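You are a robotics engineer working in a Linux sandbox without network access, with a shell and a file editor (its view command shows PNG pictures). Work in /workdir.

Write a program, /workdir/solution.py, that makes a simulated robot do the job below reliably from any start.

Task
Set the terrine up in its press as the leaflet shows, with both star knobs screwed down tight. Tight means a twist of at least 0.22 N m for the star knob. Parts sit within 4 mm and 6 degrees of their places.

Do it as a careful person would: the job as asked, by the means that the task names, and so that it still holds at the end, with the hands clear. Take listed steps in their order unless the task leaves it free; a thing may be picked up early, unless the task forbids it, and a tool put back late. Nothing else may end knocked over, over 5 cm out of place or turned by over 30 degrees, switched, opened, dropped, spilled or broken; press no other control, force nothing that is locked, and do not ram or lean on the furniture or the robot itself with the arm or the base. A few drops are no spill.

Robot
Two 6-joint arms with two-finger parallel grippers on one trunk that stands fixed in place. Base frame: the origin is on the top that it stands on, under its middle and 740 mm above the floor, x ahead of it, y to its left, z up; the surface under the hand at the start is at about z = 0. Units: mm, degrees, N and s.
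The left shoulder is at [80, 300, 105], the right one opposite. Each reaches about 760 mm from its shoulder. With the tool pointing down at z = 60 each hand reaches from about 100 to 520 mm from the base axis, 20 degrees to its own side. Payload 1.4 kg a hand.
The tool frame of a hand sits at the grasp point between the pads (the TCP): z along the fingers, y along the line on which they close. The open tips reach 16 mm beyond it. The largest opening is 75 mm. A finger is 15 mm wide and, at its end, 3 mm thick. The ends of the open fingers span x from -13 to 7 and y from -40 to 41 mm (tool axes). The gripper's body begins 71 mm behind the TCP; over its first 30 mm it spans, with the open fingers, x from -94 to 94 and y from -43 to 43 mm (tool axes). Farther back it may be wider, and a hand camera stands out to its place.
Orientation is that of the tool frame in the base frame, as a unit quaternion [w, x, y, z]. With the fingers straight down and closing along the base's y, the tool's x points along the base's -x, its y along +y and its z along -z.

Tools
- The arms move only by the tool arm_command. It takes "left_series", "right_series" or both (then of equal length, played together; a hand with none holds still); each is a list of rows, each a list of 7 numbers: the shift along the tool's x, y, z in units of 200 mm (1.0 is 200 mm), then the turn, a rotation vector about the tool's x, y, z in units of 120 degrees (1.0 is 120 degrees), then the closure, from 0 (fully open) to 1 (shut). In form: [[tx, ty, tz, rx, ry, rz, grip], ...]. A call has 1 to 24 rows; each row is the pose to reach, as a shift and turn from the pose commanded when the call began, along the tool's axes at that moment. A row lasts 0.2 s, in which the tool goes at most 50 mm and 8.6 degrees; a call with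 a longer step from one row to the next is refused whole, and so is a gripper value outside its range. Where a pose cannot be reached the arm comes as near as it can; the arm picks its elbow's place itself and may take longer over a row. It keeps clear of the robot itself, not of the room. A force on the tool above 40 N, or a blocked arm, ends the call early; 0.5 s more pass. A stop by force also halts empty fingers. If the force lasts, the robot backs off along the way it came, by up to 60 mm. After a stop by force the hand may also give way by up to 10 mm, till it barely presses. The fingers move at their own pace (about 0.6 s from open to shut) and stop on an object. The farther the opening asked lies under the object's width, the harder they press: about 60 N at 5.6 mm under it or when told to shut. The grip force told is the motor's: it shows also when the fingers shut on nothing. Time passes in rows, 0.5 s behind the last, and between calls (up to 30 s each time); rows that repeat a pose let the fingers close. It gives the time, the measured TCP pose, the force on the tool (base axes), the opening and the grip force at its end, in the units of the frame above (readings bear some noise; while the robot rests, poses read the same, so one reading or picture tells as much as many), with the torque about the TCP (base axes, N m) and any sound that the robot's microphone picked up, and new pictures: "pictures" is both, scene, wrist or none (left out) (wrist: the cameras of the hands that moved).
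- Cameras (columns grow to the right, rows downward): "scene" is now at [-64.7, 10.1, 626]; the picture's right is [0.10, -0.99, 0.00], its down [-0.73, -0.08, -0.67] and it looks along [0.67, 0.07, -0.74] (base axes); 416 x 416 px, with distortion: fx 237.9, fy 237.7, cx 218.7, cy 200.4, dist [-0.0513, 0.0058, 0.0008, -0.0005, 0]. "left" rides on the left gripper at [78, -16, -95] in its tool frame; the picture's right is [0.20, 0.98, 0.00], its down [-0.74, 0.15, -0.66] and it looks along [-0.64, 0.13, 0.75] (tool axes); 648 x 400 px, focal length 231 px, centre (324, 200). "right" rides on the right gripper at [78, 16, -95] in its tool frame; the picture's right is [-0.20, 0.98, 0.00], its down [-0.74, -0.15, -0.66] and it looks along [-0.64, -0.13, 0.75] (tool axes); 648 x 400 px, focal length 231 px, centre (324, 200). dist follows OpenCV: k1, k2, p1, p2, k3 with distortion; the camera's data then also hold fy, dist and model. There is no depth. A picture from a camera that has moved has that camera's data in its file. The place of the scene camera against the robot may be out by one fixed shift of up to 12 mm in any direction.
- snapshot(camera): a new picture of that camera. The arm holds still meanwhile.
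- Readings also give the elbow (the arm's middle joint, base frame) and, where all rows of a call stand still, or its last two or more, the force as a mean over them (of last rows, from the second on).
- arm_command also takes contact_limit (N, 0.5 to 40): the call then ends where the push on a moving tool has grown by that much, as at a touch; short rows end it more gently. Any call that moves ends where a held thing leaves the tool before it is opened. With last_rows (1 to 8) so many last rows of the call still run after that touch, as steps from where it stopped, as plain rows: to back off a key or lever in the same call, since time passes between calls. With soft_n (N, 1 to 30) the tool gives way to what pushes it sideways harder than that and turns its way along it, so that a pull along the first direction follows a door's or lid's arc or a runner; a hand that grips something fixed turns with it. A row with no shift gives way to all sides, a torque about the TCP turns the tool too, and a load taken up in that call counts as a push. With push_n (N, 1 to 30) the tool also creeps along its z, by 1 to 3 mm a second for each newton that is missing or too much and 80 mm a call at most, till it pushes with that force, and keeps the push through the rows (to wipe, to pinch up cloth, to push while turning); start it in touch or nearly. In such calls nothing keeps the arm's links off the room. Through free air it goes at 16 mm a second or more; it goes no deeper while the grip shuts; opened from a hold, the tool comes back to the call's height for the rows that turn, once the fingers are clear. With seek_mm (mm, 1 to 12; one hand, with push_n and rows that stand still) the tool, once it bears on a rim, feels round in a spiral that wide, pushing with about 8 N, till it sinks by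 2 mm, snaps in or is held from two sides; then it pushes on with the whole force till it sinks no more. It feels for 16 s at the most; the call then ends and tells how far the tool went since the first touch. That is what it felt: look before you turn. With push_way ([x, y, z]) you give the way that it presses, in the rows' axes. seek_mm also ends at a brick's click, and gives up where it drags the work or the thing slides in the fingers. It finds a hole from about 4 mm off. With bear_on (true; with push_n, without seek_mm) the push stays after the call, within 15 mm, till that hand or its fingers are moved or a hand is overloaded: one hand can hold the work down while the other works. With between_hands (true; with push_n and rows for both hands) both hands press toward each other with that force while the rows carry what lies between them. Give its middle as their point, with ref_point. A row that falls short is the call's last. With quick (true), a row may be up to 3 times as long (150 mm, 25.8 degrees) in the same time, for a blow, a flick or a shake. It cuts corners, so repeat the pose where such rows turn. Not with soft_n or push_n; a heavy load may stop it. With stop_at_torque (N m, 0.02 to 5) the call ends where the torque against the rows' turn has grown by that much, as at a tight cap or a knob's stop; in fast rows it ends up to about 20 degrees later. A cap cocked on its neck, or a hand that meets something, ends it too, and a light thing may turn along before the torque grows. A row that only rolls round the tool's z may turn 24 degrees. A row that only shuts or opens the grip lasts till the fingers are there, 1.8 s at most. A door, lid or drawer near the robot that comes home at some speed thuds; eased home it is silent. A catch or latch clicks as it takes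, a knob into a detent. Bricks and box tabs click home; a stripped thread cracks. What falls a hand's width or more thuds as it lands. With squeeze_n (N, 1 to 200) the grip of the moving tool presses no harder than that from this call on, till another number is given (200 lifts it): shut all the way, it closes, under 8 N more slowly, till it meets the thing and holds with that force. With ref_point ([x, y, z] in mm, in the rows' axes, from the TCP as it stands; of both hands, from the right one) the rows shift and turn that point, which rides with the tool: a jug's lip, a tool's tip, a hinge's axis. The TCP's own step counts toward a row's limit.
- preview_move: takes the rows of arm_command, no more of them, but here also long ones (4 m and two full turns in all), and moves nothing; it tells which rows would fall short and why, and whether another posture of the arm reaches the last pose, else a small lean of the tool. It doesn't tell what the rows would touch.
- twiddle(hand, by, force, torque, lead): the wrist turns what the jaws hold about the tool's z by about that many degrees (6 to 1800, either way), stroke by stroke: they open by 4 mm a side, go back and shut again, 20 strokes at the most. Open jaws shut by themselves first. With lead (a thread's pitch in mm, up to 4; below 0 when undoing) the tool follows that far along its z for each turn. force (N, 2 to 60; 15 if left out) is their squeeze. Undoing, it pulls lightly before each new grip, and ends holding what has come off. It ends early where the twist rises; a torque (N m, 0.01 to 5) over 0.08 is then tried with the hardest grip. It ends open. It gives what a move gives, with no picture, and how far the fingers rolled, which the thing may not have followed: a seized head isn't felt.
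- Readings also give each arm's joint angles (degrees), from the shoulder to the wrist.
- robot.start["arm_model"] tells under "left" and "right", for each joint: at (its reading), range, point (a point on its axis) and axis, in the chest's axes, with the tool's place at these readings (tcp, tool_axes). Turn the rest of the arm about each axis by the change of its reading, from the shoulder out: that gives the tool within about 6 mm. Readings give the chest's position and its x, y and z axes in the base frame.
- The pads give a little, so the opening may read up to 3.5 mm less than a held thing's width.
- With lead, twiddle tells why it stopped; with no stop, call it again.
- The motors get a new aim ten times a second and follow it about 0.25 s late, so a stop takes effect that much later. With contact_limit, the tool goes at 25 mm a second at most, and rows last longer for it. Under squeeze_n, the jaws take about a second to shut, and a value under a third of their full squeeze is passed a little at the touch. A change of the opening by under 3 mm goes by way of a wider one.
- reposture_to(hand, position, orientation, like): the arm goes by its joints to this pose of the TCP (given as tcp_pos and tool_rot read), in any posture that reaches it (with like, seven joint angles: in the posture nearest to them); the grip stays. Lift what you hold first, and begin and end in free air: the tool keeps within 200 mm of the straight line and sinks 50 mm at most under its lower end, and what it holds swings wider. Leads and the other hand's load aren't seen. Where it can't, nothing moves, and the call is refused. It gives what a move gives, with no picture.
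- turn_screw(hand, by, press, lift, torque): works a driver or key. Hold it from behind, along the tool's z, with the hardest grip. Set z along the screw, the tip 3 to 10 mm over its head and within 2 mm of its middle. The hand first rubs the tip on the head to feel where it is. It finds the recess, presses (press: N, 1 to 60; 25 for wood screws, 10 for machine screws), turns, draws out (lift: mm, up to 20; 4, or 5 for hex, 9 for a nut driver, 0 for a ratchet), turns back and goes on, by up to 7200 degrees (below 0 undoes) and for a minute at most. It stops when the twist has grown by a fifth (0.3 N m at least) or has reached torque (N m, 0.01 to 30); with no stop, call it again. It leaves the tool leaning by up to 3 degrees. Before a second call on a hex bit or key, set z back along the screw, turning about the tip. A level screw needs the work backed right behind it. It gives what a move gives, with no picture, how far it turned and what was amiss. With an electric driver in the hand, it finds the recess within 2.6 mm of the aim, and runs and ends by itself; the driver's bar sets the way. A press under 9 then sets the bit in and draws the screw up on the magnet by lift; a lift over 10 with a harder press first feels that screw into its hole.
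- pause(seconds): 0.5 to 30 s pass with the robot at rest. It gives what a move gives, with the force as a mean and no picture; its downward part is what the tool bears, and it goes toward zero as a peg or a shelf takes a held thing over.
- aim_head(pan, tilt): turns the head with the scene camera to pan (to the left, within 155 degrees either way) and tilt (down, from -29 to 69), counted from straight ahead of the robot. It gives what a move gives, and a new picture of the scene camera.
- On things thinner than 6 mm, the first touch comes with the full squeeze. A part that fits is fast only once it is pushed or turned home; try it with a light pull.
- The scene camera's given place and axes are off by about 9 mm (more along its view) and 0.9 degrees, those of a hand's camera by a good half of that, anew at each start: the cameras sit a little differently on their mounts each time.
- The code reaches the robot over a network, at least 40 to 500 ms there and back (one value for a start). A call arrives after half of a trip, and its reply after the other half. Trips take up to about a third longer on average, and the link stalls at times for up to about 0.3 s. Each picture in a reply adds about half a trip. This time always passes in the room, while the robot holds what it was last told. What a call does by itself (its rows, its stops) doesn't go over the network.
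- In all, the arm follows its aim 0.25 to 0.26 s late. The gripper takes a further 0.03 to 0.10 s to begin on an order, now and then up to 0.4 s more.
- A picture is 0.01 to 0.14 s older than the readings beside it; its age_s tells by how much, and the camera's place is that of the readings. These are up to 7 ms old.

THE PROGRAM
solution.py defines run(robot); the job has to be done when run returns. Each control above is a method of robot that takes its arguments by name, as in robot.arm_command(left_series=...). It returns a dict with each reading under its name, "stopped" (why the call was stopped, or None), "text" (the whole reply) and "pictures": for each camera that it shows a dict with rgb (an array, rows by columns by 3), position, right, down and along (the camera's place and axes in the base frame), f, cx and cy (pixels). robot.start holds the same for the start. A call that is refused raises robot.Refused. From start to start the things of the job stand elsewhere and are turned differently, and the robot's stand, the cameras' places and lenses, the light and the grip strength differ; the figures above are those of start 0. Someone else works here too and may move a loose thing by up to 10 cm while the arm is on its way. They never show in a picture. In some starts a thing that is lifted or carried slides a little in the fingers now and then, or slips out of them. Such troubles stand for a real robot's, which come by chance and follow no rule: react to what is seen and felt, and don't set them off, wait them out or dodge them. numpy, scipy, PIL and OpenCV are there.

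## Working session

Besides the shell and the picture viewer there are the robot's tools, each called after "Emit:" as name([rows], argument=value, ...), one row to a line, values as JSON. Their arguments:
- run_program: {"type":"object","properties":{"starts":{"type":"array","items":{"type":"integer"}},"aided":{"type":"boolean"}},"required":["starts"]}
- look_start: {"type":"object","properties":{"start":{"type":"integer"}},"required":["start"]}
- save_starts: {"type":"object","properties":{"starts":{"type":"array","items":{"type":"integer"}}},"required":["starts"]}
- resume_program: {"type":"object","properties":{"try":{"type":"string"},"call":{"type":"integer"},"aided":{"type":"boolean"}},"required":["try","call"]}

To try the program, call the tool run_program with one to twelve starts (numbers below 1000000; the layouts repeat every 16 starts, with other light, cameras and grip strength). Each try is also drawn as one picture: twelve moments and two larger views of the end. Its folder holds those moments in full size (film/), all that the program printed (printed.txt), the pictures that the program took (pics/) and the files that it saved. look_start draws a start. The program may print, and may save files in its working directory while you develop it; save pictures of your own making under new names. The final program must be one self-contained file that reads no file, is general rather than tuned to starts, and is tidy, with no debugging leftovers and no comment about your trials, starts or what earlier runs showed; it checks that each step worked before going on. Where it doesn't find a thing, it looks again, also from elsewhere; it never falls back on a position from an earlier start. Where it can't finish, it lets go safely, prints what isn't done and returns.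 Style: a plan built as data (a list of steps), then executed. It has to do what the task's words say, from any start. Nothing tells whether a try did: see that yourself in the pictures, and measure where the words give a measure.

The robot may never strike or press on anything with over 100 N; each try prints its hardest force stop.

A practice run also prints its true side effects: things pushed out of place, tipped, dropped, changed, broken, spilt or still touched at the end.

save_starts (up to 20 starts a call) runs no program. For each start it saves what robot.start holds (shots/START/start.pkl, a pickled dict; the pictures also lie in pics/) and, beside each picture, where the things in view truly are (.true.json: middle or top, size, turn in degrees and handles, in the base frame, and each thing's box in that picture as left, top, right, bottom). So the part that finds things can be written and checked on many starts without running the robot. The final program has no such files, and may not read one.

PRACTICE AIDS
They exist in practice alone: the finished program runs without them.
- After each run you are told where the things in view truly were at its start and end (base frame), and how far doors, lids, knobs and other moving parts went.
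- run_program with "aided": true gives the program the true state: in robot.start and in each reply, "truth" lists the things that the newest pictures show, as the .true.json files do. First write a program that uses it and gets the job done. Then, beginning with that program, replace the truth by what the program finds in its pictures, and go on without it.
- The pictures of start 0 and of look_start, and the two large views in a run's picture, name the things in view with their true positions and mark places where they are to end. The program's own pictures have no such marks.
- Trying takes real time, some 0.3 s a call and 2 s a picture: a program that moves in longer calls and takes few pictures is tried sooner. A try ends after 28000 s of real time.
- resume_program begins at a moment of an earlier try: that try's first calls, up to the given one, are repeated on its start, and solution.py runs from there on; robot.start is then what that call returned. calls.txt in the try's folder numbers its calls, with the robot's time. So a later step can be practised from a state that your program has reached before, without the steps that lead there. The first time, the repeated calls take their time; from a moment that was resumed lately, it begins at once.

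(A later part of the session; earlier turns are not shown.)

```bash
cd /workdir; cat src/a_geometry.py src/b_parts.py
```

```text
"""Sets a terrine up in its press: tray, mould, plate, two blocks, bar and two star knobs.

The head camera finds the parts.  The hand cameras measure them against models of their edges, and a
Kalman filter turns these measurements into the places of the parts and the errors of the arms.
Lengths are in mm, angles in degrees, and poses are 4 x 4 matrices in the base frame.
"""
from collections import namedtuple
from itertools import product

import cv2
import numpy as np
from scipy import ndimage
from scipy.spatial.transform import Rotation


class Trouble(Exception):
    """An action did not work out; the step may try again."""


# ---------------------------------------------------------------- geometry

X, Y, Z = 0, 1, 2
norm = np.linalg.norm


def frame(rotation, place):
    pose = np.zeros(np.broadcast_shapes(np.shape(rotation)[:-2], np.shape(place)[:-1]) + (4, 4))
    pose[..., :3, :3], pose[..., :3, 3], pose[..., 3, 3] = rotation, place, 1
    return pose


def shift(x=0, y=0, z=0):
    return frame(np.eye(3), np.stack(np.broadcast_arrays(x, y, z), -1))


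def turn(axis, angle):
    pose = np.tile(np.eye(4), np.shape(angle) + (1, 1))
    i, j = (axis + 1) % 3, (axis + 2) % 3
    pose[..., i, i] = pose[..., j, j] = np.cos(np.radians(angle))
    pose[..., j, i] = np.sin(np.radians(angle))
    pose[..., i, j] = -pose[..., j, i]
    return pose


def inv(pose):
    back = np.swapaxes(pose[..., :3, :3], -1, -2)
    return frame(back, -(back @ pose[..., :3, 3:])[..., 0])


def twist(six):
    """The pose that a shift and a rotation vector describe."""
    six = np.asarray(six, float)
    return frame(Rotation.from_rotvec(six[..., 3:], degrees=True).as_matrix(), six[..., :3])


def untwist(pose):
    return np.concatenate([pose[..., :3, 3], Rotation.from_matrix(pose[..., :3, :3]).as_rotvec(degrees=True)], -1)


def put(pose, points):
    return points @ np.swapaxes(pose[..., :3, :3], -1, -2) + pose[..., None, :3, 3]


def yaw_of(pose):
    return np.degrees(np.arctan2(pose[1, 0], pose[0, 0]))


def tilt_of(pose):
    """How far the z axis of a pose leans from upright."""
    return np.degrees(np.arccos(np.clip(pose[..., 2, 2], -1, 1)))


def upright(pose, height):
    return shift(*pose[:2, 3], height) @ turn(Z, yaw_of(pose))


# ---------------------------------------------------------------- the arms' build

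SIDES = {"left": 1, "right": -1}
LOWEST = np.array([-148, -88, 22, -88, 2, -118.0])
HIGHEST = np.array([148, 118, 175, 88, 178, 118.0])
UPPER_ARM, FOREARM, FOREARM_BEND = 264.0, np.hypot(245, 60), np.degrees(np.arctan2(60, 245))
DOWN = turn(Y, 180)
WRIST_TO_TOOL = DOWN @ shift(44, 0, 166.3)
PARKED = np.array([-138, 15, 72, 85, 90, 0.0])
READY = np.array([0, -5, 72, 85, 90, 0.0])
STIFFNESS = np.array([1.4, 1.4, 1.4, 0.17, 0.17, 0.17])  # N m per degree


def shoulder(side):
    return shift(60, 300 * side, 105)


def lens(side):
    """The hand camera's place in the tool frame, by design."""
    axes = [[0.2029 * side, -0.7386, -0.643], [0.9792, 0.1523 * side, 0.1336 * side], [0, -0.6567, 0.7541]]
    return frame(Rotation.from_matrix(axes).as_matrix(), [77.9, -16.1 * side, -95])


def links(side, q):
    """The frames of forearm, wrist and tool at the joint angles q."""
    upper = shoulder(side) @ turn(Z, -side * q[..., 0]) @ shift(20) @ turn(Y, q[..., 1])
    forearm = upper @ shift(z=UPPER_ARM) @ turn(Y, q[..., 2] - 90)
    wrist = forearm @ shift(245, 0, 60) @ turn(Y, q[..., 3] - 90) @ shift(z=-74)
    return forearm, wrist, wrist @ turn(X, side * (q[..., 4] - 90)) @ turn(Z, side * q[..., 5]) @ WRIST_TO_TOOL


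def forward(side, q):
    return links(side, q)[2]


def backward(side, tool):
    """The joint angles for a tool pose; out of reach, they break the joints' limits."""
    wrist = inv(shoulder(side)) @ tool @ inv(WRIST_TO_TOOL)
    swing = np.degrees(np.arctan2(wrist[..., 1, 3], wrist[..., 0, 3]))
    wrist = turn(Z, -swing) @ wrist
    pitch = np.arctan2(wrist[..., 0, 2], wrist[..., 2, 2])
    lean = np.degrees(np.arcsin(np.clip(-wrist[..., 1, 2], -1, 1)))
    roll = np.degrees(np.arctan2(wrist[..., 1, 0], wrist[..., 1, 1]))
    out, up = wrist[..., 0, 3] - 20 + 74 * np.sin(pitch), wrist[..., 2, 3] + 74 * np.cos(pitch)
    span = np.hypot(out, up)
    rise = np.arccos(np.clip((UPPER_ARM ** 2 + span ** 2 - FOREARM ** 2) / (2 * UPPER_ARM * span), -1, 1))
    bend = np.arccos(np.clip((span ** 2 - UPPER_ARM ** 2 - FOREARM ** 2) / (2 * UPPER_ARM * FOREARM), -1, 1))
    lift, elbow = np.degrees(np.arctan2(out, up) - rise), np.degrees(bend) + FOREARM_BEND
    return np.stack([-side * swing, lift, elbow, np.degrees(pitch) + 180 - lift - elbow,
                     90 + side * lean, side * roll], -1)


def outreach(q):
    """How far the wrist is from the arm's upright axis."""
    out = 20 + UPPER_ARM * np.sin(np.radians(q[..., 1])) - 74 * np.sin(np.radians(q[..., 1:4].sum(-1) - 180))
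    return out + FOREARM * np.sin(np.radians(q[..., 1] + q[..., 2] - FOREARM_BEND))


def leeway(q):
    """Degrees left to the nearest limit; a wrist close to the arm's own axis counts as one."""
    return np.minimum(np.minimum(q - LOWEST, HIGHEST - q).min(-1), (outreach(q) - 70) / 5)


def deadband(q):
    """How far friction keeps each joint behind its aim; the shoulder's grows with its burden."""
    return np.array([0.22, 0.1 + 0.0017 * outreach(q), 0.55, 0.5, 0.48, 0.4])


# Outlines of the left hand's shut fingers as its camera sees them; the right hand is their mirror image.
FINGER_OUTLINES = (
    (-1, [(-61.44, -3.62, -49.2), (-16.78, -0.47, 0.65), (-2.16, -0.04, 13.51), (6.47, -0.35, 15.39),
          (6.66, -2.75, 15.73), (7.05, -7.51, -12.07), (6.92, -25.25, -54.24), (6.75, -25.31, -62.06),
          (-41.59, -24.98, -62.1)]),
    (1, [(5.3, 24.22, -68.56), (6.12, 23.55, -49.12), (6.78, 7.37, -11.61), (6.94, 2.64, 15.53),
         (5.63, 0.37, 16.02), (-6.98, -0.14, 12.63), (-50.03, 2.18, -36.74), (7.97, -35.47, -64.38),
         (-13.44, -35.88, -65.01)]))
FINGER_TIP = np.array([[7, 0, 16], [-2, 0, 15], [-8, 0, 11.5], [-17, 0, 0.5]])
FINGER_BALLS = np.array([
    (5, 1.5, 14, 2), (-1, 1.5, 13, 2), (-7, 2, 9, 2), (4, 2.5, 5, 3), (-5, 2.5, 1, 3), (-14, 2.5, -1, 3),
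    (2, 4, -10, 5), (-11, 4, -11, 5), (-23, 4, -13, 5), (0, 7, -26, 8), (-17, 7, -27, 8), (-34, 6, -28, 7),
    (-3, 12, -46, 13), (-26, 12, -47, 13), (-50, 10, -49, 11), (-70, 10, -57, 11), (-86, 10, -64, 10)])
HAND_BALLS = np.array([(x, y, -83, 17) for x in (-82, -57, -32, -8) for y in (-31, 0, 31)]
                      + [(-44, 0, z, 33) for z in (-112, -140, -170)]
                      + [(90, -18, -111, 24), (58, -12, -116, 16), (30, -6, -121, 16), (2, 0, -126, 16)])
WRIST_BALLS = np.array([(0, 0, 0, 40), (0, 0, 74, 42), (68, 0, 0, 40), (40, 0, 50, 35)])
FOREARM_BALLS = np.array([(x, 0, 60, 38) for x in (50, 100, 150, 200)] + [(0, 0, 0, 50)])
BALL = np.array([way / norm(way) for way in product((-1, 0, 1), repeat=3) if any(way)])
FINE = 4.0  # balls round what is placed finely, the fingers and their load, count as so much smaller


def hand_balls(side, opening):
    fingers = [(FINGER_BALLS + (0, opening / 2, 0, -FINE)) * (1, s, 1, 1) for s in (-1, 1)]
    return np.vstack(fingers + [HAND_BALLS * (1, side, 1, 1)])


# ---------------------------------------------------------------- models of the parts

LIGHT, DARK, BLUE, ORANGE, METAL, COOL = range(6)  # what an edge has on its inner side
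ALWAYS, FAR, NEAR = 0, -1, 1  # the side of a part on which an edge shows


def outline(a, b, r, x=0.0, step=2.5):
    """Points round a rounded rectangle of half sizes a, b, counter-clockwise and evenly spaced."""
    angles = np.radians(np.linspace(0, 90, 12) + np.arange(0, 360, 90)[:, None])
    centres = np.array([(1, 1), (-1, 1), (-1, -1), (1, -1)]) * (a - r, b - r) + (x, 0)
    loop = (centres[:, None] + r * np.stack([np.cos(angles), np.sin(angles)], -1)).reshape(-1, 2)
    loop = np.vstack([loop, loop[:1]])
    way = np.r_[0, np.cumsum(norm(np.diff(loop, axis=0), axis=1))]
    marks = np.linspace(0, way[-1], max(16, int(way[-1] / step)), endpoint=False)
    return np.stack([np.interp(marks, way, loop[:, 0]), np.interp(marks, way, loop[:, 1])], -1)


def circle(r, x=0.0):
    return outline(r, r, r, x, 2.0)


def prism(a, b, r, low, high, x=0.0, y=0.0):
    """An upright prism on a rounded rectangle."""
    return x, y, a, b, r, low, high


def walls(a, b, thick, high):
    return ([prism(a, thick / 2, 1, 0, high, y=s * (b - thick / 2)) for s in (-1, 1)]
            + [prism(thick / 2, b, 1, 0, high, x=s * (a - thick / 2)) for s in (-1, 1)])


class Shape:
    """The solid prisms of a part and the edges that a camera sees of it.

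    loops: (points, height, contrast, side), where reversed points bound a hole.
    rods: (x, y, radius, low, high, contrast), upright cylinders that show their two flanks.
    """

    def __init__(self, prisms, loops, rods=()):
        self.prisms, self.rods = np.array(prisms, float), rods
        self.height = self.prisms[:, 6].max()
        self.half = (abs(self.prisms[:, :2]) + self.prisms[:, 2:4]).max(0)
        loops_in_space = [np.c_[xy, np.full(len(xy), z)] for xy, z, _, _ in loops]
        self.points = np.vstack(loops_in_space)
        self.runs = np.vstack([(np.roll(loop, -1, 0) - np.roll(loop, 1, 0)) / 2 for loop in loops_in_space])
        self.contrasts, self.sides = (np.concatenate([np.full(len(loop[0]), loop[k]) for loop in loops])
                                      for k in (2, 3))
        self.corners = np.array([(x + i * a * k, y + j * b * k, z) for x, y, a, b, r, *heights in prisms
                                 for k in [1 - 0.3 * r / max(a, b)]
                                 for i in (-1, 1) for j in (-1, 1) for z in heights])

    def edges(self, eye):
        """Points on the edges seen from the eye, the stretch that each stands for, and their contrasts."""
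        facing = np.sign((np.cross(self.runs, (0, 0, 1)) * (eye - self.points)).sum(1))
        shown = (self.sides == ALWAYS) | (self.sides == facing)
        found = [(self.points[shown], self.runs[shown], self.contrasts[shown])]
        for x, y, r, low, high, contrast in self.rods:
            count = int((high - low) / 2.5)
            heights = low + (high - low) * (np.arange(count) + 0.5) / count
            away = eye[:2] - (x, y)
            for s in (-1, 1):
                angle = np.arctan2(away[1], away[0]) + s * np.arccos(min(r / norm(away), 1))
                found.append((np.c_[np.tile((x + r * np.cos(angle), y + r * np.sin(angle)), (count, 1)), heights],
                              np.tile((0, 0, s * (high - low) / count), (count, 1)), np.full(count, contrast)))
        return [np.concatenate(column) for column in zip(*found)]

    def hides(self, eye, points, grow=None):
        """Which points lie behind the part; without grow, its own edges don't count as hidden."""
        x, y, a, b, r, low, high = self.prisms.T
        root = np.sqrt(0.5)
        axes = np.array([(1, 0, 0), (0, 1, 0), (root, root, 0), (root, -root, 0), (0, 0, 1)])
        slant = (a + b - 2 * r) * root + r
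        half = np.c_[a, b, slant, slant, (high - low) / 2] + (-0.7 - 0.09 * r[:, None] if grow is None else grow)
        middle = (np.c_[x, y, (low + high) / 2] - eye) @ axes.T
        pace = 1 / ((points - eye) @ axes.T + 1e-9)[:, None]
        enter, leave = middle * pace - half * abs(pace), middle * pace + half * abs(pace)
        return (np.maximum(enter.max(-1), 0) < np.minimum(leave.min(-1), 1)).any(1)

    def distance(self, points):
        x, y, a, b, r, low, high = self.prisms.T
        u, v = abs(points[..., :1] - x) - (a - r), abs(points[..., 1:2] - y) - (b - r)
        flat = np.hypot(np.maximum(u, 0), np.maximum(v, 0)) + np.minimum(np.maximum(u, v), 0) - r
        tall = abs(points[..., 2:] - (low + high) / 2) - (high - low) / 2
        return (np.hypot(np.maximum(flat, 0), np.maximum(tall, 0)) + np.minimum(np.maximum(flat, tall), 0)).min(-1)

    def balls(self):
        """Balls that fill the underside of the part, for when it is carried."""
        r = min(7, self.height / 2)
        spots = [np.linspace(r - half, half - r, 1 + int(np.ceil((half - r) / 10))) for half in self.half]
        return np.array([(x, y, r, r) for x in spots[0] for y in spots[1]])


STUD_X, STUD_TOP, RING_X = 118.1, 133.7, 48.0
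ENDS = (-1, 1)
STAR = np.array([(18.9 + 2.37 * np.cos(5 * a)) * np.array([np.cos(a), np.sin(a)])
                 for a in np.radians(np.arange(0, 360, 6))])
LOBES = 14.7 * np.array([(np.cos(a), np.sin(a)) for a in np.radians(np.arange(0, 360, 72))])
CARD, CARD_SLOPE = outline(215, 76.5, 1, step=6), np.sqrt(3)  # a leaflet leans back on its struts

SHAPES = {
    "press": Shape(
        [prism(135, 58, 1, 0, 10)]
        + [prism(r, r, r, low, high, s * STUD_X) for s in ENDS for r, low, high in ((7, 10, 110), (4, 110, STUD_TOP))],
        [(outline(135, 57.75, 1), 10, METAL, ALWAYS)]
        + [(circle(r, s * STUD_X), z, METAL, FAR) for s in ENDS for r, z in ((7, 110.2), (3.8, STUD_TOP))],
        [(s * STUD_X, 0, r, low, high, METAL) for s in ENDS for r, low, high in ((7, 10, 110), (3.8, 110, STUD_TOP))]),
    "tray": Shape(
        [prism(95, 42.5, 8, 0, 3)] + walls(92, 42.5, 2.5, 20)[:2] + walls(95, 39.5, 2.5, 20)[2:],
        [(outline(95, 42.4, 8), 20, LIGHT, ALWAYS), (outline(92.3, 40, 5.8)[::-1], 20.3, LIGHT, ALWAYS)]),
    "mould": Shape(
        [prism(80, 27.7, 5, 0, 45)] + walls(78.5, 27.7, 3.5, 60)[:2] + walls(80, 26, 3.5, 60)[2:],
        [(outline(80, 27.65, 4.9), 60, ORANGE, FAR), (outline(76.95, 24.05, 2)[::-1], 59.3, ORANGE, FAR),
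         (outline(79.3, 27, 4.9), 0, ORANGE, NEAR)]),
    "plate": Shape(
        [prism(75.5, 23.5, 2, 0, 9), prism(18, 7, 1.5, 9, 36)]
        + [prism(17.4, 17.4, 17.4, 9, 17.2, s * RING_X) for s in ENDS],
        [(outline(75.45, 23.5, 2), 9, LIGHT, ALWAYS), (outline(17.75, 6.75, 1.5), 36, LIGHT, FAR)]
        + [(ring, 17.25, LIGHT, side) for s in ENDS for ring, side in (
            (circle(17.47, s * RING_X), ALWAYS), (circle(14.5, s * RING_X)[::-1], FAR),
            (circle(15, s * RING_X)[::-1], NEAR))]),
    "block": Shape(
        [prism(12.2, 12.2, 12.2, 0, 40)],
        [(circle(11.7), 39.9, BLUE, FAR), (circle(12.17), 0.6, BLUE, NEAR)], [(0, 0, 12.15, 2, 36, BLUE)]),
    "bar": Shape(
        [prism(133, 14, 5, 0, 12)],
        [(outline(133, 14, 5), 11.9, METAL, ALWAYS)]
        + [(circle(4.25, s * STUD_X)[::-1], 11.7, METAL, ALWAYS) for s in ENDS]),
    "knob": Shape(
        [prism(16, 16, 16, 11, 23.7), prism(11.1, 11.1, 11.1, 0, 11)]
        + [prism(6.5, 6.5, 6.5, 11, 23.7, x, y) for x, y in LOBES],
        [(STAR, 23.7, DARK, FAR), (STAR, 11, DARK, NEAR), (circle(11.1), -0.3, DARK, NEAR),
         (circle(5.25)[::-1], 23.7, LIGHT, ALWAYS)],
        [(0, 0, 11.1, 0, 11, DARK)] + [(x, y, 6.5, 11, 23.7, DARK) for x, y in LOBES]),
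    "leaflet": Shape(
        [prism(215, (190 - y) / 2, 1, 0, y * CARD_SLOPE, y=(190 + y) / 2 - 20) for y in np.linspace(13, 153, 12)],
        [(CARD + (0, 56.5), (CARD[:, 1] + 76.5) * CARD_SLOPE, LIGHT, ALWAYS)]),
}


class Fingers:
    """The silhouette of a hand's fingers, to be fitted like a Shape."""

    def __init__(self, side, width):
        points, runs = [], []
        for finger, corners in FINGER_OUTLINES:
            corners = (np.array(corners) + (0, finger * width / 2, 0)) * (1, side, 1)
            for start, end in zip(corners, corners[1:]):
                shares = np.linspace(0.15, 0.85, 2 + int(norm(end - start) / 3))[:, None]
                points.append(start + (end - start) * shares)
                runs.append(np.tile(side * (end - start) / len(shares), (len(shares), 1)))
        self.points, self.runs = np.vstack(points), np.vstack(runs)

    def edges(self, eye):
        return self.points, self.runs, np.full(len(self.points), DARK)

    def hides(self, eye, points):
        return np.zeros(len(points), bool)
```

```bash
cd /workdir; cat src/c_vision.py src/d_belief.py
```

```text
# ---------------------------------------------------------------- pictures

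RANDOM = np.random.default_rng(0)
# How each contrast mixes red, green and blue, in pictures scaled so that the table's wood is (1, 1, 1).
MIXES = np.array([(0, 0, 0.7), (-0.55, -0.45, 0), (-0.72, -0.3, 0.33), (1.6, -1.6, 0), (0.33, 0.33, 0.33),
                  (-0.5, 0, 0.5)], np.float32)
FAINT = 0.035  # the slope per pixel at which an edge counts half
SWELL = 0.5  # pixels by which a picture may show things too large or small
Fit = namedtuple("Fit", "offset information support length")


def wood_colour(rgb):
    """The commonest warm colour of a picture."""
    image = cv2.GaussianBlur(rgb.astype(np.float32), (0, 0), 1) + 4
    red, yellow = np.log(image[..., 0] / image[..., 1]), np.log(image[..., 1] / image[..., 2])
    warm = (red + yellow > 0.33) & (red + yellow < 1.2) & (image[..., 0] > 70) & (red > 0) & (yellow > 0)
    counts, marks, _ = np.histogram2d(red[warm], yellow[warm], 60, [[0, 0.9], [0, 0.9]])
    i, j = np.unravel_index(cv2.GaussianBlur(counts, (0, 0), 1.5).argmax(), counts.shape)
    return np.median(image[warm & (abs(red - marks[i]) < 0.07) & (abs(yellow - marks[j]) < 0.12)], 0)


def ramp(value, none, full):
    return np.clip((value - none) / (full - none), 0, 1)


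def likeness(colours, tint):
    """How far colours, taken against the wood, are grey or white (LIGHT), DARK, BLUE or ORANGE."""
    red, green, blue = np.moveaxis(np.log(colours + 0.03), -1, 0)
    cool, bright = blue - red, colours.mean(-1)
    if tint == LIGHT:
        grey = ramp(cool, 0.1, 0.26) * ramp(cool, 0.85, 0.6) * ramp(2 * green - red - blue, 0.4, 0.2)
        return grey * ramp(bright, 0.3, 0.5)
    if tint == DARK:
        return ramp(bright, 0.55, 0.3) * ramp(cool, 1.2, 0.7)
    if tint == BLUE:
        return ramp(cool, 0.5, 0.85) * ramp(blue - green, 0.15, 0.35)
    return ramp(red - green, 0.08, 0.22)


def pick(image, pixels):
    pixels = pixels.astype(np.float32)
    return cv2.remap(image, pixels[..., 0], pixels[..., 1], cv2.INTER_LINEAR, borderMode=cv2.BORDER_REPLICATE)


class Picture:
    """One camera picture, with its colours taken against the table's wood."""

    def __init__(self, data, wood):
        self.data, self.size = data, np.array(data["rgb"].shape[1::-1])
        axes = np.array([data["right"], data["down"], data["along"]], float).T
        self.pose = frame(Rotation.from_matrix(axes).as_matrix(), data["position"])
        self.image = cv2.GaussianBlur((data["rgb"] / wood).astype(np.float32), (0, 0), 0.6)
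        self.covered = np.zeros(self.image.shape[:2], np.uint8)
        self.fields = {}

    def project(self, points):
        """Pixels of points given in the camera's frame."""
        data, depth = self.data, np.maximum(points[..., 2], 5)
        x, y = np.clip(points[..., 0] / depth, -2, 2), np.clip(points[..., 1] / depth, -2, 2)
        if data.get("dist") is not None:
            k1, k2, p1, p2, k3 = data["dist"][:5]
            r = x * x + y * y
            swell = 1 + r * (k1 + r * (k2 + r * k3))
            x, y = (x * swell + 2 * p1 * x * y + p2 * (r + 2 * x * x),
                    y * swell + 2 * p2 * x * y + p1 * (r + 2 * y * y))
        return np.stack([data["f"] * x + data["cx"], data.get("fy", data["f"]) * y + data["cy"]], -1) - 0.5

    def index(self, pixels):
        pixels = np.clip(pixels + 0.5, 0, self.size - 1).astype(int)
        return pixels[..., 1], pixels[..., 0]

    def shows(self, pixels):
        return ((pixels > 2) & (pixels < self.size - 3)).all(-1) & (self.covered[self.index(pixels)] == 0)

    def cover(self, points, margin):
        """Takes the hull of some points out of the picture."""
        hull = cv2.convexHull(self.project(points).round().astype(np.int32))
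        cv2.fillConvexPoly(self.covered, hull, 1)
        cv2.polylines(self.covered, [hull], True, 1, 2 * margin)

    def field(self, contrast, blur):
        """Blurred directions of one contrast's edges, as complex numbers; for metal the angle is doubled."""
        if (contrast, blur) not in self.fields:
            level = cv2.GaussianBlur(self.image.mean(2), (0, 0), 2) + 0.2
            slopes = []
            for mix in MIXES[[METAL, COOL] if contrast == METAL else [contrast]]:
                mixed = self.image @ mix
                slopes.append((cv2.Sobel(mixed, -1, 1, 0) + 1j * cv2.Sobel(mixed, -1, 0, 1)) / (-8 * level))
            power = sum(abs(slope) ** 2 for slope in slopes)
            field = sum(slope ** 2 for slope in slopes) if contrast == METAL else slopes[0] * np.sqrt(power)
            field = field / (power + (1.5 * FAINT) ** 2) * (self.covered == 0)
            self.fields[contrast, blur] = (cv2.GaussianBlur(field.real, (0, 0), blur)
                                           + 1j * cv2.GaussianBlur(field.imag, (0, 0), blur))
        return self.fields[contrast, blur]

    def edges_near(self, pixels, outward, contrasts, reach):
        """For each model point: how far out the likeliest edge lies, and how clear it is."""
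        steps = np.arange(-reach - 1, reach + 1.1, 0.5)
        line = pixels[:, None] + outward[:, None] * steps[:, None]
        along = (outward[:, ::-1] * (1, -1))[:, None]
        colours = sum(pick(self.image, line + k * along) for k in (-1, 0, 1)) / 3
        drop = (colours[:, :-2] - colours[:, 2:]) / (colours.mean((1, 2), keepdims=True) + 0.2)
        slope = np.where((contrasts == METAL)[:, None], np.hypot(drop @ MIXES[METAL], drop @ MIXES[COOL]),
                         np.maximum((drop * MIXES[contrasts][:, None]).sum(2), 0))
        before, here, after = slope[:, :-2], slope[:, 1:-1], slope[:, 2:]
        places = steps[2:-2] + np.clip((before - after) / np.minimum(before - 2 * here + after, -1e-9) / 4, -0.3, 0.3)
        clear = (here >= before) * (here > after) * here ** 2 / (here ** 2 + FAINT ** 2)
        clear = clear * np.minimum(here / 0.15, 1) ** 0.3 * np.exp(-(places / (0.4 * reach)) ** 2 / 2)
        if BLUE in contrasts:
            inside = colours[:, np.maximum(np.arange(len(steps) - 4) - 4, 0)]
            clear *= ramp(inside[..., 2] / (inside[..., 0] + 0.01), 1.3, 1.7)
        best = np.arange(len(pixels)), clear.argmax(1)
        return places[best], clear[best]


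class Sighting:
    """Fits a shape to one picture.  seen is its expected pose before the camera and spread the covariance
    of that pose in its own axes; others lists the (shape, pose before the camera) that may hide it."""

    def __init__(self, picture, shape, seen, spread, others=()):
        self.picture, self.shape, self.seen, self.spread, self.others = picture, shape, seen, spread, others

    def visible(self, offset):
        """The edge points in view: their places, pixels, outward normals, lengths in pixels and contrasts."""
        pose = self.seen @ twist(offset)
        eye = inv(pose)[:3, 3]
        points, runs, contrasts = self.shape.edges(eye)
        before = put(pose, points)
        pixels = self.picture.project(before)
        keep = (before[:, 2] > 30) & self.picture.shows(pixels)
        beyond = eye + (points - eye) * np.where(np.isin(contrasts, (DARK, BLUE)), 2, 1)[:, None]
        keep[keep] = ~self.shape.hides(eye, beyond[keep])
        for shape, other in self.others:
            keep[keep] = ~shape.hides(inv(other)[:3, 3], put(inv(other), before[keep]), 0.8)
        points, pixels = points[keep], pixels[keep]
        along = self.picture.project(put(pose, points + runs[keep] / 10)) - pixels
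        lengths = norm(along, axis=1) + 1e-9
        return points, pixels, along[:, ::-1] * (-1, 1) / lengths[:, None], lengths * 10, contrasts[keep]

    def guesses(self):
        """Offsets to start from: where the pose is uncertain, the best of many random ones."""
        points, pixels, outward, lengths, contrasts = self.visible(np.zeros(6))
        if len(points) < 8:
            return [], 0
        few = slice(None, None, 1 + len(points) // 120)
        points, pixels, normals, contrasts = points[few], pixels[few], outward[few] @ (1, 1j), contrasts[few]
        root = np.linalg.cholesky(self.spread)

        def project(offsets):
            return self.picture.project(put(self.seen @ twist(offsets), points))

        stray = np.sqrt(((project(root.T) - pixels) ** 2).sum(0).mean())
        best, scale = np.zeros((1, 6)), 1.3
        while stray * scale > 1.2:
            blur = float(np.clip(round(stray * scale / 4), 1, 5))
            count = int(np.clip(400 * stray * scale, 1000, 6000))
            draws = best[RANDOM.integers(len(best), size=count)] + RANDOM.normal(size=(count, 6)) * scale
            rows, columns = self.picture.index(project(draws @ root.T))
            score = np.zeros(count)
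            for contrast in set(contrasts):
                some = contrasts == contrast
                wanted = np.conj(normals[some] ** (2 if contrast == METAL else 1))
                found = self.picture.field(contrast, blur)[rows[:, some], columns[:, some]]
                score += np.maximum((found * wanted).real, 0) @ lengths[few][some]
            score *= np.exp(-0.006 * (draws ** 2).sum(1))
            best, scale = draws[np.argsort(-score)[:25]], scale / 3.5
        starts = []
        for offset in np.r_[best @ root.T]:
            if len(starts) < 3 and all(abs(project(offset) - project(start)).max() > 2 for start in starts):
                starts.append(offset)
        return starts + [np.zeros(6)] * bool(1 < stray < 6), stray

    def refine(self, offset):
        """Moves the shape onto the edges nearby.  These may all seem a little swollen or shrunk."""
        prior, state = np.diag(np.full(7, 1 / SWELL ** 2)), np.r_[offset, 0]
        prior[:6, :6] = np.linalg.inv(self.spread)
        for reach in (5, 4, 3, 2.5, 2, 2):
            points, pixels, outward, lengths, contrasts = self.visible(state[:6])
            if len(points) < 8:
                return None
            misses, clear = self.picture.edges_near(pixels + outward * state[6], outward, contrasts, reach)
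            nudged = self.picture.project(put(self.seen @ twist(state[:6] + np.eye(6) * 0.01), points))
            slopes = np.vstack([((nudged - pixels) * outward).sum(2) / 0.01, np.ones(len(points))])
            weighted = slopes * (clear * lengths / 4)
            known = weighted @ slopes.T
            state = state + np.linalg.solve(known + prior, weighted @ misses - prior @ state)
        information = known[:6, :6] - np.outer(known[6, :6], known[6, :6]) / (known + prior)[6, 6]
        return Fit(state[:6], information, clear @ lengths / lengths.sum(), lengths.sum())

    def fit(self):
        fits = [fit for fit in map(self.refine, self.guesses()[0]) if fit]
        prior = np.linalg.inv(self.spread)
        return max(fits, key=lambda fit: fit.support - 0.004 * fit.offset @ prior @ fit.offset, default=None)


# ---------------------------------------------------------------- what the robot believes

NO_CHANGE = np.zeros(128)  # room for the whole state of the filter
FIT_ERROR = np.array([0.2, 0.2, 0.25, 0.15, 0.15, 0.08])
ON_TABLE = np.array([1, 1, 0.02, 0.02, 0.02, 0.6])
LEAST_SUPPORT, NO_SUPPORT = 0.4, 0.27  # the shares of its edges that show a thing to be there, or not


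class Thing:
    """A part.  Its pose is in the frame of its carrier: a hand, the press or, with none, the base."""

    def __init__(self, belief, kind):
        self.kind, self.shape, self.part = kind, SHAPES.get(kind), PARTS.get(kind)
        self.pose, self.carrier, self.found = np.eye(4), None, False
        self.slot = belief.enlist(self, np.ones(6))

    @property
    def held(self):
        return isinstance(self.carrier, Arm)

    @property
    def known(self):
        return self.found and (not isinstance(self.carrier, Thing) or self.carrier.known)

    def correct(self, change):
        self.pose = self.pose @ twist(change)

    def forget(self):
        """Keeps only where it was last believed to be."""
        self.pose, self.carrier, self.found = self.place(), None, False

    def place(self, change=NO_CHANGE):
        pose = self.pose @ twist(change[..., self.slot])
        return self.carrier.place(change) @ pose if self.carrier else pose

    def scatter(self, sizes):
        """The covariance, in its own axes, of shifts and turns along and about its carrier's axes."""
        axes = np.kron(np.eye(2), self.pose[:3, :3].T)
        if self.held:
            axes = untwist(inv(self.pose) @ twist(np.eye(6) * 0.01) @ self.pose).T * 100
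        return (axes * np.square(sizes)) @ axes.T


class Forecast:
    """What is expected of a pose that is a function of the filter's state, and how surely."""

    def __init__(self, belief, function):
        self.belief, self.function, self.pose = belief, function, function(NO_CHANGE)
        self.slopes = untwist(inv(self.pose) @ function(np.eye(len(belief.covariance)) * 0.01)).T * 100

    def spread(self):
        return self.slopes @ self.belief.covariance @ self.slopes.T + np.diag(FIT_ERROR ** 2)

    def learn(self, offset, information):
        """Takes in a measurement, given by the offset that is likeliest with it and by its information."""
        cross, spread = self.belief.covariance @ self.slopes.T, self.spread()
        gain, change = cross @ np.linalg.inv(spread), np.zeros(len(cross))
        for _ in range(3):
            change += gain @ (offset - untwist(inv(self.pose) @ self.function(change)))
        drop = cross @ information @ np.linalg.solve(np.eye(6) + spread @ information, cross.T)
        self.belief.covariance -= (drop + drop.T) / 2
        for member in self.belief.members:
            member.correct(change[member.slot])


class Belief:
    """A Kalman filter over the errors of the cameras and arms and the poses of the things."""

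    def __init__(self):
        self.members, self.covariance = [], np.zeros((0, 0))

    def enlist(self, member, sizes):
        first = len(self.covariance)
        self.members.append(member)
        self.covariance = np.pad(self.covariance, (0, len(sizes)))
        self.covariance[first:, first:] = np.diag(sizes ** 2)
        return np.arange(first, len(self.covariance))

    def fade(self, slot, keep, sizes):
        self.covariance[slot] *= keep
        self.covariance[:, slot] *= keep
        self.covariance[slot, slot] += (1 - keep ** 2) * np.square(sizes)

    def doubt(self, thing, sizes):
        """Allows that a thing has moved on its carrier."""
        self.covariance[np.ix_(thing.slot, thing.slot)] += thing.scatter(sizes)

    def assume(self, thing, pose, sizes, carrier=None):
        thing.pose, thing.carrier, thing.found = pose, carrier, True
        self.fade(thing.slot, 0, 0.01)
        self.doubt(thing, sizes)

    def hand_over(self, thing, carrier, sizes):
        """Gives a thing, where it is, to another carrier."""
        forecast = Forecast(self, lambda change: inv(carrier.place(change)) @ thing.place(change)
                            if carrier else thing.place(change))
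        self.covariance[thing.slot] = forecast.slopes @ self.covariance
        self.covariance[:, thing.slot] = self.covariance @ forecast.slopes.T
        thing.pose, thing.carrier = forecast.pose, carrier
        self.doubt(thing, sizes)

    def constrain(self, thing, pose, sizes):
        """Learns that a thing has a pose on its carrier, give or take the sizes."""
        forecast = Forecast(self, lambda change: thing.pose @ twist(change[..., thing.slot]))
        spread, slack = forecast.spread(), thing.scatter(sizes)
        forecast.learn(spread @ np.linalg.solve(spread + slack, untwist(inv(thing.pose) @ pose)), np.linalg.inv(slack))

    def observe(self, eye, picture, thing, others=(), drift=None):
        """Measures a thing in a picture, also allowing for a drift.

        Tells whether it is there, or None if the picture leaves that open.
        """
        forecast = Forecast(self, lambda change: inv(eye.camera(picture, change)) @ thing.place(change))
        others = [(other.shape, forecast.pose @ inv(thing.place()) @ other.place()) for other in others]
        fit = Sighting(picture, thing.shape, forecast.pose, forecast.spread(), others).fit()
        if not fit or fit.length < 20:
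            return None
        if drift is not None and fit.support < 0.85:
            moved = Sighting(picture, thing.shape, forecast.pose, forecast.spread() + thing.scatter(drift), others).fit()
            if moved and moved.length > 0.7 * fit.length and moved.support > max(fit.support, 0.45) + 0.1:
                fit = moved
                self.doubt(thing, drift)
        if fit.support > LEAST_SUPPORT:
            forecast.learn(fit.offset, fit.information)
            return True
        return None if fit.support > NO_SUPPORT else False
```

```bash
cd /workdir; cat src/e_arm.py src/f_room.py
```

```text
# ---------------------------------------------------------------- the robot

WIDEST = 75.0
# An arm's errors: the joints' zero points, their passing wobble, the camera's mount and the arm's foot.
ZEROS, WOBBLE, MOUNT, FOOT = slice(0, 6), slice(6, 12), slice(12, 18), slice(18, 24)
WOBBLE_SIZE = np.array([0.15, 0.13, 0.16, 0.22, 0.16, 0.16])
ARM_ERROR_SIZE = np.r_[1, 1, 1.2, 2.4, 2.2, 2.2, WOBBLE_SIZE, 5, 5, 6, 0.45, 0.45, 0.45, 3, 3, 2, 0.3, 0.3, 0.01]
HEAD_ERROR_SIZE = np.array([6, 6, 9, 0.7, 0.7, 0.7])


class Head:
    """The scene camera."""

    def __init__(self, robot, belief):
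        self.robot, self.errors = robot, np.zeros(6)
        self.slot = belief.enlist(self, HEAD_ERROR_SIZE)
        self.wood = wood_colour(robot.start["pictures"]["scene"]["rgb"])

    def correct(self, change):
        self.errors += change

    def camera(self, picture, change=NO_CHANGE):
        return picture.pose @ twist(self.errors + change[..., self.slot])

    def snap(self, pan, tilt):
        return Picture(self.robot.aim_head(pan=pan, tilt=tilt)["pictures"]["scene"], self.wood)


class Arm:
    """One arm: where it truly is, and moves that make up for its joints' friction and sag."""

    def __init__(self, robot, belief, name):
        self.robot, self.belief, self.name, self.side = robot, belief, name, SIDES[name]
        self.errors = np.r_[np.zeros(21), 0.4 * self.side, -0.6, 0]
        self.slot = belief.enlist(self, ARM_ERROR_SIZE)
        self.wood = wood_colour(robot.start["pictures"][name]["rgb"])
        self.load, self.push, self.opening, self.q = None, None, WIDEST, None
        self.read(robot.start)
        self.aim, self.bend, self.opened = self.q, np.zeros(6), WIDEST
        self.fingers, self.mounts = Thing(belief, "fingers"), []
        self.note_mount(robot.start["pictures"][name])

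    @property
    def parked(self):
        return abs(self.q - PARKED).max() < 5

    def correct(self, change):
        self.errors += change

    def foot(self, errors):
        return shoulder(self.side) @ twist(errors[..., FOOT]) @ inv(shoulder(self.side))

    def links(self, q, change=NO_CHANGE):
        errors = self.errors + change[..., self.slot]
        foot = self.foot(errors)
        return [foot @ link for link in links(self.side, q + errors[..., ZEROS] + errors[..., WOBBLE])]

    def tool(self, q):
        """The true pose of the tool when the joints read q."""
        return self.links(q)[2]

    def place(self, change=NO_CHANGE):
        return self.links(self.q, change)[2]

    def solve(self, tool):
        """What the joints read when the tool truly has this pose."""
        return backward(self.side, inv(self.foot(self.errors)) @ tool) - self.errors[ZEROS] - self.errors[WOBBLE]

    def posture(self, tool):
        """Like solve, but the tool leans outward, about its load, where the wrist's limit asks for that."""
        q = self.solve(tool)
        for _ in range(3):
            excess = np.clip(q[..., 3] - HIGHEST[3] + 1, 0, 20)
            pivot = frame(np.eye(3), (tool @ self.load.pose if self.load else tool)[..., :3, 3])
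            pivot = pivot @ turn(Z, -self.side * q[..., 0])
            tool = pivot @ turn(Y, -excess / 1.35) @ inv(pivot) @ tool
            q = self.solve(tool)
        return q

    def note_mount(self, data):
        """Works out where on the tool the pictures' data put the camera."""
        self.mounts.append(put(inv(forward(self.side, self.q)), np.array([data["position"]]))[0])
        self.mount = frame(lens(self.side)[:3, :3], np.median(self.mounts, 0))

    def lens(self, change=NO_CHANGE):
        return self.mount @ twist((self.errors + change[..., self.slot])[..., MOUNT])

    def camera(self, picture, change=NO_CHANGE):
        return self.place(change) @ self.lens(change)

    def balls(self, q, opening, load=None):
        """The centres and radii of balls round the arm, hand and load."""
        forearm, wrist, tool = self.links(q)
        groups = [(tool, hand_balls(self.side, opening)), (wrist, WRIST_BALLS), (forearm, FOREARM_BALLS)]
        if load:
            groups.append((tool @ load.pose, load.shape.balls() - (0, 0, 0, FINE)))
        return (np.concatenate([put(pose, balls[:, :3]) for pose, balls in groups], -2),
                np.concatenate([balls[:, 3] for _, balls in groups]))

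    def hulls(self):
        """Sets of points whose hulls hold the arm."""
        forearm, wrist, tool = self.links(self.q)
        joints = [shift(z=-70) @ shoulder(self.side), shoulder(self.side), forearm, wrist @ shift(z=74),
                  tool @ shift(-20, 0, -110), tool @ shift(-10, 0, -20)]
        balls = [joint[:3, 3] + radius * BALL for joint, radius in zip(joints, (55, 55, 60, 75, 115, 50))]
        return [np.vstack(pair) for pair in zip(balls, balls[1:])]

    def sag(self, q):
        """How far each joint is bent by the load's weight or, with the load set down, by the push."""
        burden = -self.push if self.push is not None else self.load.part.weight if self.load else 0
        middle = self.load.pose @ shift(z=self.load.shape.height / 2) if self.load else np.eye(4)
        heights = (forward(self.side, q + np.vstack([np.eye(6), np.zeros(6)]) * 0.01) @ middle)[:, 2, 3]
        return burden * (heights[:6] - heights[6]) / np.radians(10) / STIFFNESS

    def read(self, reply):
        joints = np.array(reply[self.name + "_joint angles"])[[0, 1, 3, 4, 5, 6]]
        told = Rotation.from_quat(np.roll(reply[self.name + "_tool_rot"], -1))
        rotation = Rotation.concatenate([told, Rotation.from_matrix(forward(self.side, joints)[:3, :3])]).mean()
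        q = backward(self.side, frame(rotation.as_matrix(), reply[self.name + "_tcp_pos"]))
        if self.q is not None:
            way = abs(q - self.q).max()
            keep = np.exp(-way / 25 - min(way, 0.5) / 4)
            self.errors[WOBBLE] *= keep
            self.belief.fade(self.slot[WOBBLE], keep, WOBBLE_SIZE)
        self.q, self.width, self.reply = q, reply[self.name + "_gripper_width"], reply

    def command(self, aims, **options):
        """Plays the joint angles as rows; a new opening of the fingers comes first."""
        if self.opening != self.opened:
            aims, self.opened = [self.aim, *aims], self.opening
        for first in range(0, len(aims), 24):
            some = np.array(aims[first:first + 24])
            rows = untwist(inv(forward(self.side, self.aim)) @ forward(self.side, some)) / np.repeat([200, 120], 3)
            rows = np.c_[rows.round(7), np.full(len(rows), 1 - self.opening / WIDEST)].tolist()
            try:
                reply = self.robot.arm_command(**{self.name + "_series": rows}, **options)
            except self.robot.Refused as refusal:
                raise Trouble(f"the {self.name} arm refused a move: {refusal}") from None
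            self.read(reply)
            self.aim = some[-1]
            if reply["stopped"] or "out of reach" in reply["text"]:
                self.aim, self.bend = self.q, np.zeros(6)
                if "left the tool" in reply["text"]:
                    self.drop()
                raise Trouble(f"the {self.name} arm stopped: {reply['stopped'] or 'out of reach'}")

    def follow(self, path, pace, steady=False, **options):
        """Goes through joint angles, at most pace mm a row, with each joint's aim ahead by its deadband.

        With steady, what the joints lag beyond their deadband now is made up for as well.
        """
        gap = self.aim - self.q - self.bend
        lead = np.clip(gap, -deadband(self.q), deadband(self.q))
        bias, q, aims = (gap - lead) * steady, self.q, [self.aim]
        for goal in path:
            lead, self.bend = np.clip(lead + 5 * (goal - q), -deadband(goal), deadband(goal)), self.sag(goal)
            aim = np.clip(goal + lead + bias + self.bend, LOWEST - (1, 1, 5, 1, 1, 0), HIGHEST + (1, 1, 1, 1, 1, 0))
            poses = forward(self.side, np.linspace(aims[-1], aim, 9))
            steps = 8 * untwist(inv(poses[:-1]) @ poses[1:])
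            count = max(norm(steps[:, :3], axis=1).max() / pace, abs(aim - aims[-1]).max() / 12,
                        norm(steps[:, 3:], axis=1).max() / min(8, 2 + pace / 4))
            aims += list(np.linspace(aims[-1], aim, int(count) + 2)[1:])
            q = goal
        easing = [aims[-1] + (aims[-2] - aims[-1]) * rest for rest in (0.45, 0.15, 0.03, 0)]
        self.command(aims[1:-1] + easing, **options)

    def trace(self, tools, pace, steady=False, **options):
        """Goes through true poses."""
        path = self.posture(tools)
        if leeway(path).min() < -3:
            raise Trouble(f"the {self.name} arm cannot reach that far")
        self.follow(path, pace, steady, **options)

    def glide(self, goal, pace=10, steady=False):
        """Goes straight to a true pose."""
        way = untwist(inv(self.place()) @ goal)
        count = 1 + int(max(norm(way[:3]) / pace, norm(way[3:]) / 5))
        self.trace(self.place() @ twist(np.outer(np.arange(1, count + 1) / count, way)), pace * 2, steady)

    def settle(self, goal, within, tries):
        """Goes to a true pose in free air and closes in on it."""
        goal = self.tool(self.posture(goal))
        for attempt in range(tries):
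            miss = self.place()[:3, 3] - goal[:3, 3]
            if norm(miss * (1, 1, 0.35)) < within and norm(untwist(inv(goal) @ self.place())[3:]) < 0.7 * within:
                return
            self.glide(goal, steady=attempt > 0)

    def grip(self, opening, squeeze=200):
        self.opening = opening
        self.command([self.aim] * 2, squeeze_n=squeeze)

    def drop(self):
        """Notes that the load is gone."""
        if self.load:
            self.load.forget()
        self.load = None

    def relax(self):
        """Stops pushing or pulling on whatever the hand touches."""
        self.push, self.bend = None, np.zeros(6)
        self.command(np.linspace(self.aim, self.q, 4)[1:])

    def snap(self):
        picture = Picture(self.robot.snapshot(camera=self.name)["pictures"][self.name], self.wood)
        self.note_mount(picture.data)
        self.q, back = backward(self.side, picture.pose @ inv(self.mount)), inv(self.lens())
        for finger in ENDS:
            tip = np.array([(7, 0, 16), (7, 3, 16), (-2, 0, 15), (-8, 0, 12), (-18, 0, 0), (7, 7.5, -12), (-30, 7, -14)])
            root = np.array([(7, 0, -12), (7, 7.5, -12), (-30, 0, -14), (7, 0, -70), (7, 26, -54), (7, 26, -70),
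                             (-62, 0, -50), (-94, 0, -62), (-94, 26, -70)])
            for corners in (tip, root):
                picture.cover(put(back, (corners + (0, self.width / 2, 0)) * (1, finger, 1)), 3)
        picture.cover(put(back, np.array([(x, y, z) for x in (-94, 8) for y in (-48, 48) for z in (-64, -95)])), 3)
        return picture

    def see_fingers(self):
        """Learns how the camera sits on the hand from a picture of the empty fingers."""
        picture, self.fingers.shape = self.snap(), Fingers(self.side, self.width)
        picture.covered[:] = 0
        self.belief.assume(self.fingers, np.eye(4), (0.2, 0.1, 0.2, 0.1, 0.1, 0.1), self)
        self.belief.observe(self, picture, self.fingers)


# ---------------------------------------------------------------- keeping clear

FREE = 45.0  # a clearance that is as good as any
CELL = 4.0
MAP = np.stack(np.meshgrid(np.arange(-60, 800, CELL), np.arange(-800, 800, CELL), 0, indexing="ij"), -1)[:, :, 0]
CLUTTER_HEIGHT = 100.0  # how tall unknown things are taken to be
POLE = Shape([prism(48, 48, 48, 0, 25), prism(30, 30, 30, 0, 560)], [(circle(1), 0, DARK, FAR)])
ARM_FOOT = Shape([prism(38, 100, 10, 0, 6), prism(50, 50, 50, 0, 150)], [(circle(1), 0, DARK, FAR)])
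ARM_POST = Shape([prism(75, 75, 75, 0, 460)], [(circle(1), 0, DARK, FAR)])


class Room:
    """The obstacles, and ways between them."""

    def __init__(self, things):
        self.things, self.clutter = things, np.full(MAP.shape[:2], 200.0)

    def note_clutter(self, taken):
        """Takes in on which cells of the map something unknown stands."""
        self.clutter = CELL * (ndimage.distance_transform_edt(~taken) - ndimage.distance_transform_edt(taken))

    def clutter_gaps(self, points, radii):
        """The gaps to the unknown things.  Their height is a guess, so they are shunned but never bar the way."""
        cells = np.clip(((points - MAP[0, 0])[..., :2] / CELL).round().astype(int), 0, np.array(MAP.shape[:2]) - 1)
        beside = self.clutter[cells[..., 0], cells[..., 1]] + points[..., 2] / 6
        gaps = np.maximum(beside, points[..., 2] - CLUTTER_HEIGHT) - radii
        return np.maximum(gaps, np.clip(6.5 + gaps / 15, 3.5, 7))

    def clearance(self, arm, points, radii, skip=(), table=True):
        """The least gap between a set of balls and the room, for each set."""
        flat = points.reshape(-1, 3)
        gaps = np.minimum(flat[:, 2] if table else np.inf, np.full(len(flat), 200.0))
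        solids = [(thing.shape, thing.place()) for thing in self.things
                  if thing.known and not thing.held and thing not in skip]
        solids += [(POLE, np.eye(4)), (ARM_FOOT, shift(60, 300 * arm.side)), (ARM_POST, shift(50, -310 * arm.side))]
        for shape, pose in solids:
            local = put(inv(pose), flat)
            near = (abs(local - (0, 0, shape.height / 2)) < np.r_[shape.half, shape.height / 2] + 80).all(1)
            gaps[near] = np.minimum(gaps[near], shape.distance(local[near]))
        gaps = np.minimum(gaps.reshape(points.shape[:-1]) - radii, self.clutter_gaps(points, radii))
        return np.minimum(gaps.min(-1), FREE)

    def gaps(self, arm, q, opening, load=None, skip=()):
        return self.clearance(arm, *arm.balls(q, opening, load), skip)

    def rate(self, arm, tools, opening, skip, give, slack=0):
        """The cost of each row of tool poses: infinite out of reach or in collision, high close to either.

        give tells for each pose of a row by how much it may ask for more than the wrist's limit.
        """
        q = arm.solve(tools)
        room = leeway(q - np.outer(give, np.eye(6)[3])).min(-1) + slack
        cost, able = np.full(room.shape, np.inf), room > 2.5
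        if able.any():
            gap = self.gaps(arm, q[able], opening, skip=skip).min(-1) + slack
            cost[able] = np.where(gap > 3, 60 / np.maximum(gap, 3) + 40 / room[able], np.inf)
        return cost + 0.5 * np.maximum(q[..., 3].max(-1) - HIGHEST[3], 0)

    def leg_costs(self, arm, starts, goals, floor):
        """The cost of going straight, by the joints, from each start to its goal."""
        starts, goals = np.broadcast_arrays(starts, goals)
        sweep = (abs(goals - starts) * (8, 8, 6, 4, 3, 2.5)).max(-1)
        q = np.linspace(starts, goals, 3 + int(sweep.max() / 18))
        points, radii = arm.balls(q, max(arm.width, arm.opening), arm.load)
        gaps = self.clearance(arm, points, radii)
        pain = 1 + 25 * (1 - gaps / FREE) ** 3
        if arm.load:
            pain += (tilt_of(arm.tool(q) @ arm.load.pose) / arm.load.part.lean) ** 2
        steps = norm(np.diff(points, axis=0), axis=-1).max(-1)
        cost = ((pain[1:] + pain[:-1]) / 2 * steps).sum(0)
        return np.where((gaps.min(0) < floor) | (leeway(q[1:-1]).min(0) < -2), np.inf, cost)

    def way_points(self, arm, q, spread, floor):
        """Postures above or inward of q that can be reached straight from it, with the cost of that."""
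        count = 30
        raised = shift(*(RANDOM.normal(size=(2, count)) * 25 * spread), RANDOM.uniform(15, 130, count)) @ arm.tool(q)
        bends = RANDOM.uniform((-8, -35, -20, -22, -8, -15), (8, 3, 20, 8, 8, 15), (count, 6)) * spread
        bends[:, 3] -= bends[:, 1] + bends[:, 2]
        posts = np.vstack([arm.solve(raised), q + bends, np.r_[q[0], READY[1:5], q[5]]])
        posts = np.vstack([q, posts[leeway(posts) > 1]])
        costs = self.leg_costs(arm, q, posts, floor)
        merit = costs + 25 * (FREE - self.gaps(arm, posts, max(arm.width, arm.opening), arm.load))
        merit -= 2 * np.minimum(arm.tool(posts)[:, 2, 3], 230) * RANDOM.uniform(0, 3, len(posts))
        best = np.r_[0, 1 + np.argsort(merit[1:])[:6]]
        return posts[best], costs[best]

    def travel(self, arm, goal):
        """Takes the arm to the joint angles of the goal, slowly where it is close to something."""
        opening, corners = max(arm.width, arm.opening), None
        floor = min(6, self.gaps(arm, np.array([arm.q, goal]), opening, arm.load).min() - 1.5)
        for spread in (1, 1, 1.5, 1.5, 2, 2, 2.5, 2.5):
            (outs, out_costs), (ins, in_costs) = (self.way_points(arm, q, spread, floor) for q in (arm.q, goal))
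            costs = out_costs[:, None] + self.leg_costs(arm, outs[:, None], ins, floor) + in_costs
            if np.isfinite(costs.min()):
                i, j = np.unravel_index(costs.argmin(), costs.shape)
                corners = [arm.q, outs[i], ins[j], goal]
                break
        if corners is None:
            raise Trouble(f"no free way for the {arm.name} arm")
        fine = np.vstack([np.linspace(a, b, 2 + int(abs(b - a).max() * 3)) for a, b in zip(corners, corners[1:])])
        points, radii = arm.balls(fine, opening, arm.load)
        gaps = ndimage.minimum_filter1d(self.clearance(arm, points, radii), 15)
        pace = np.clip(gaps * 0.9, 8, 30 if arm.load else 40)
        rows = np.r_[0, np.cumsum(norm(np.diff(points, axis=0), axis=-1).max(-1) / pace[1:])]
        marks = np.searchsorted(rows, np.linspace(0, rows[-1], 2 + int(rows[-1]))[1:-1])
        arm.follow(np.vstack([fine[marks], goal]), 44)
```

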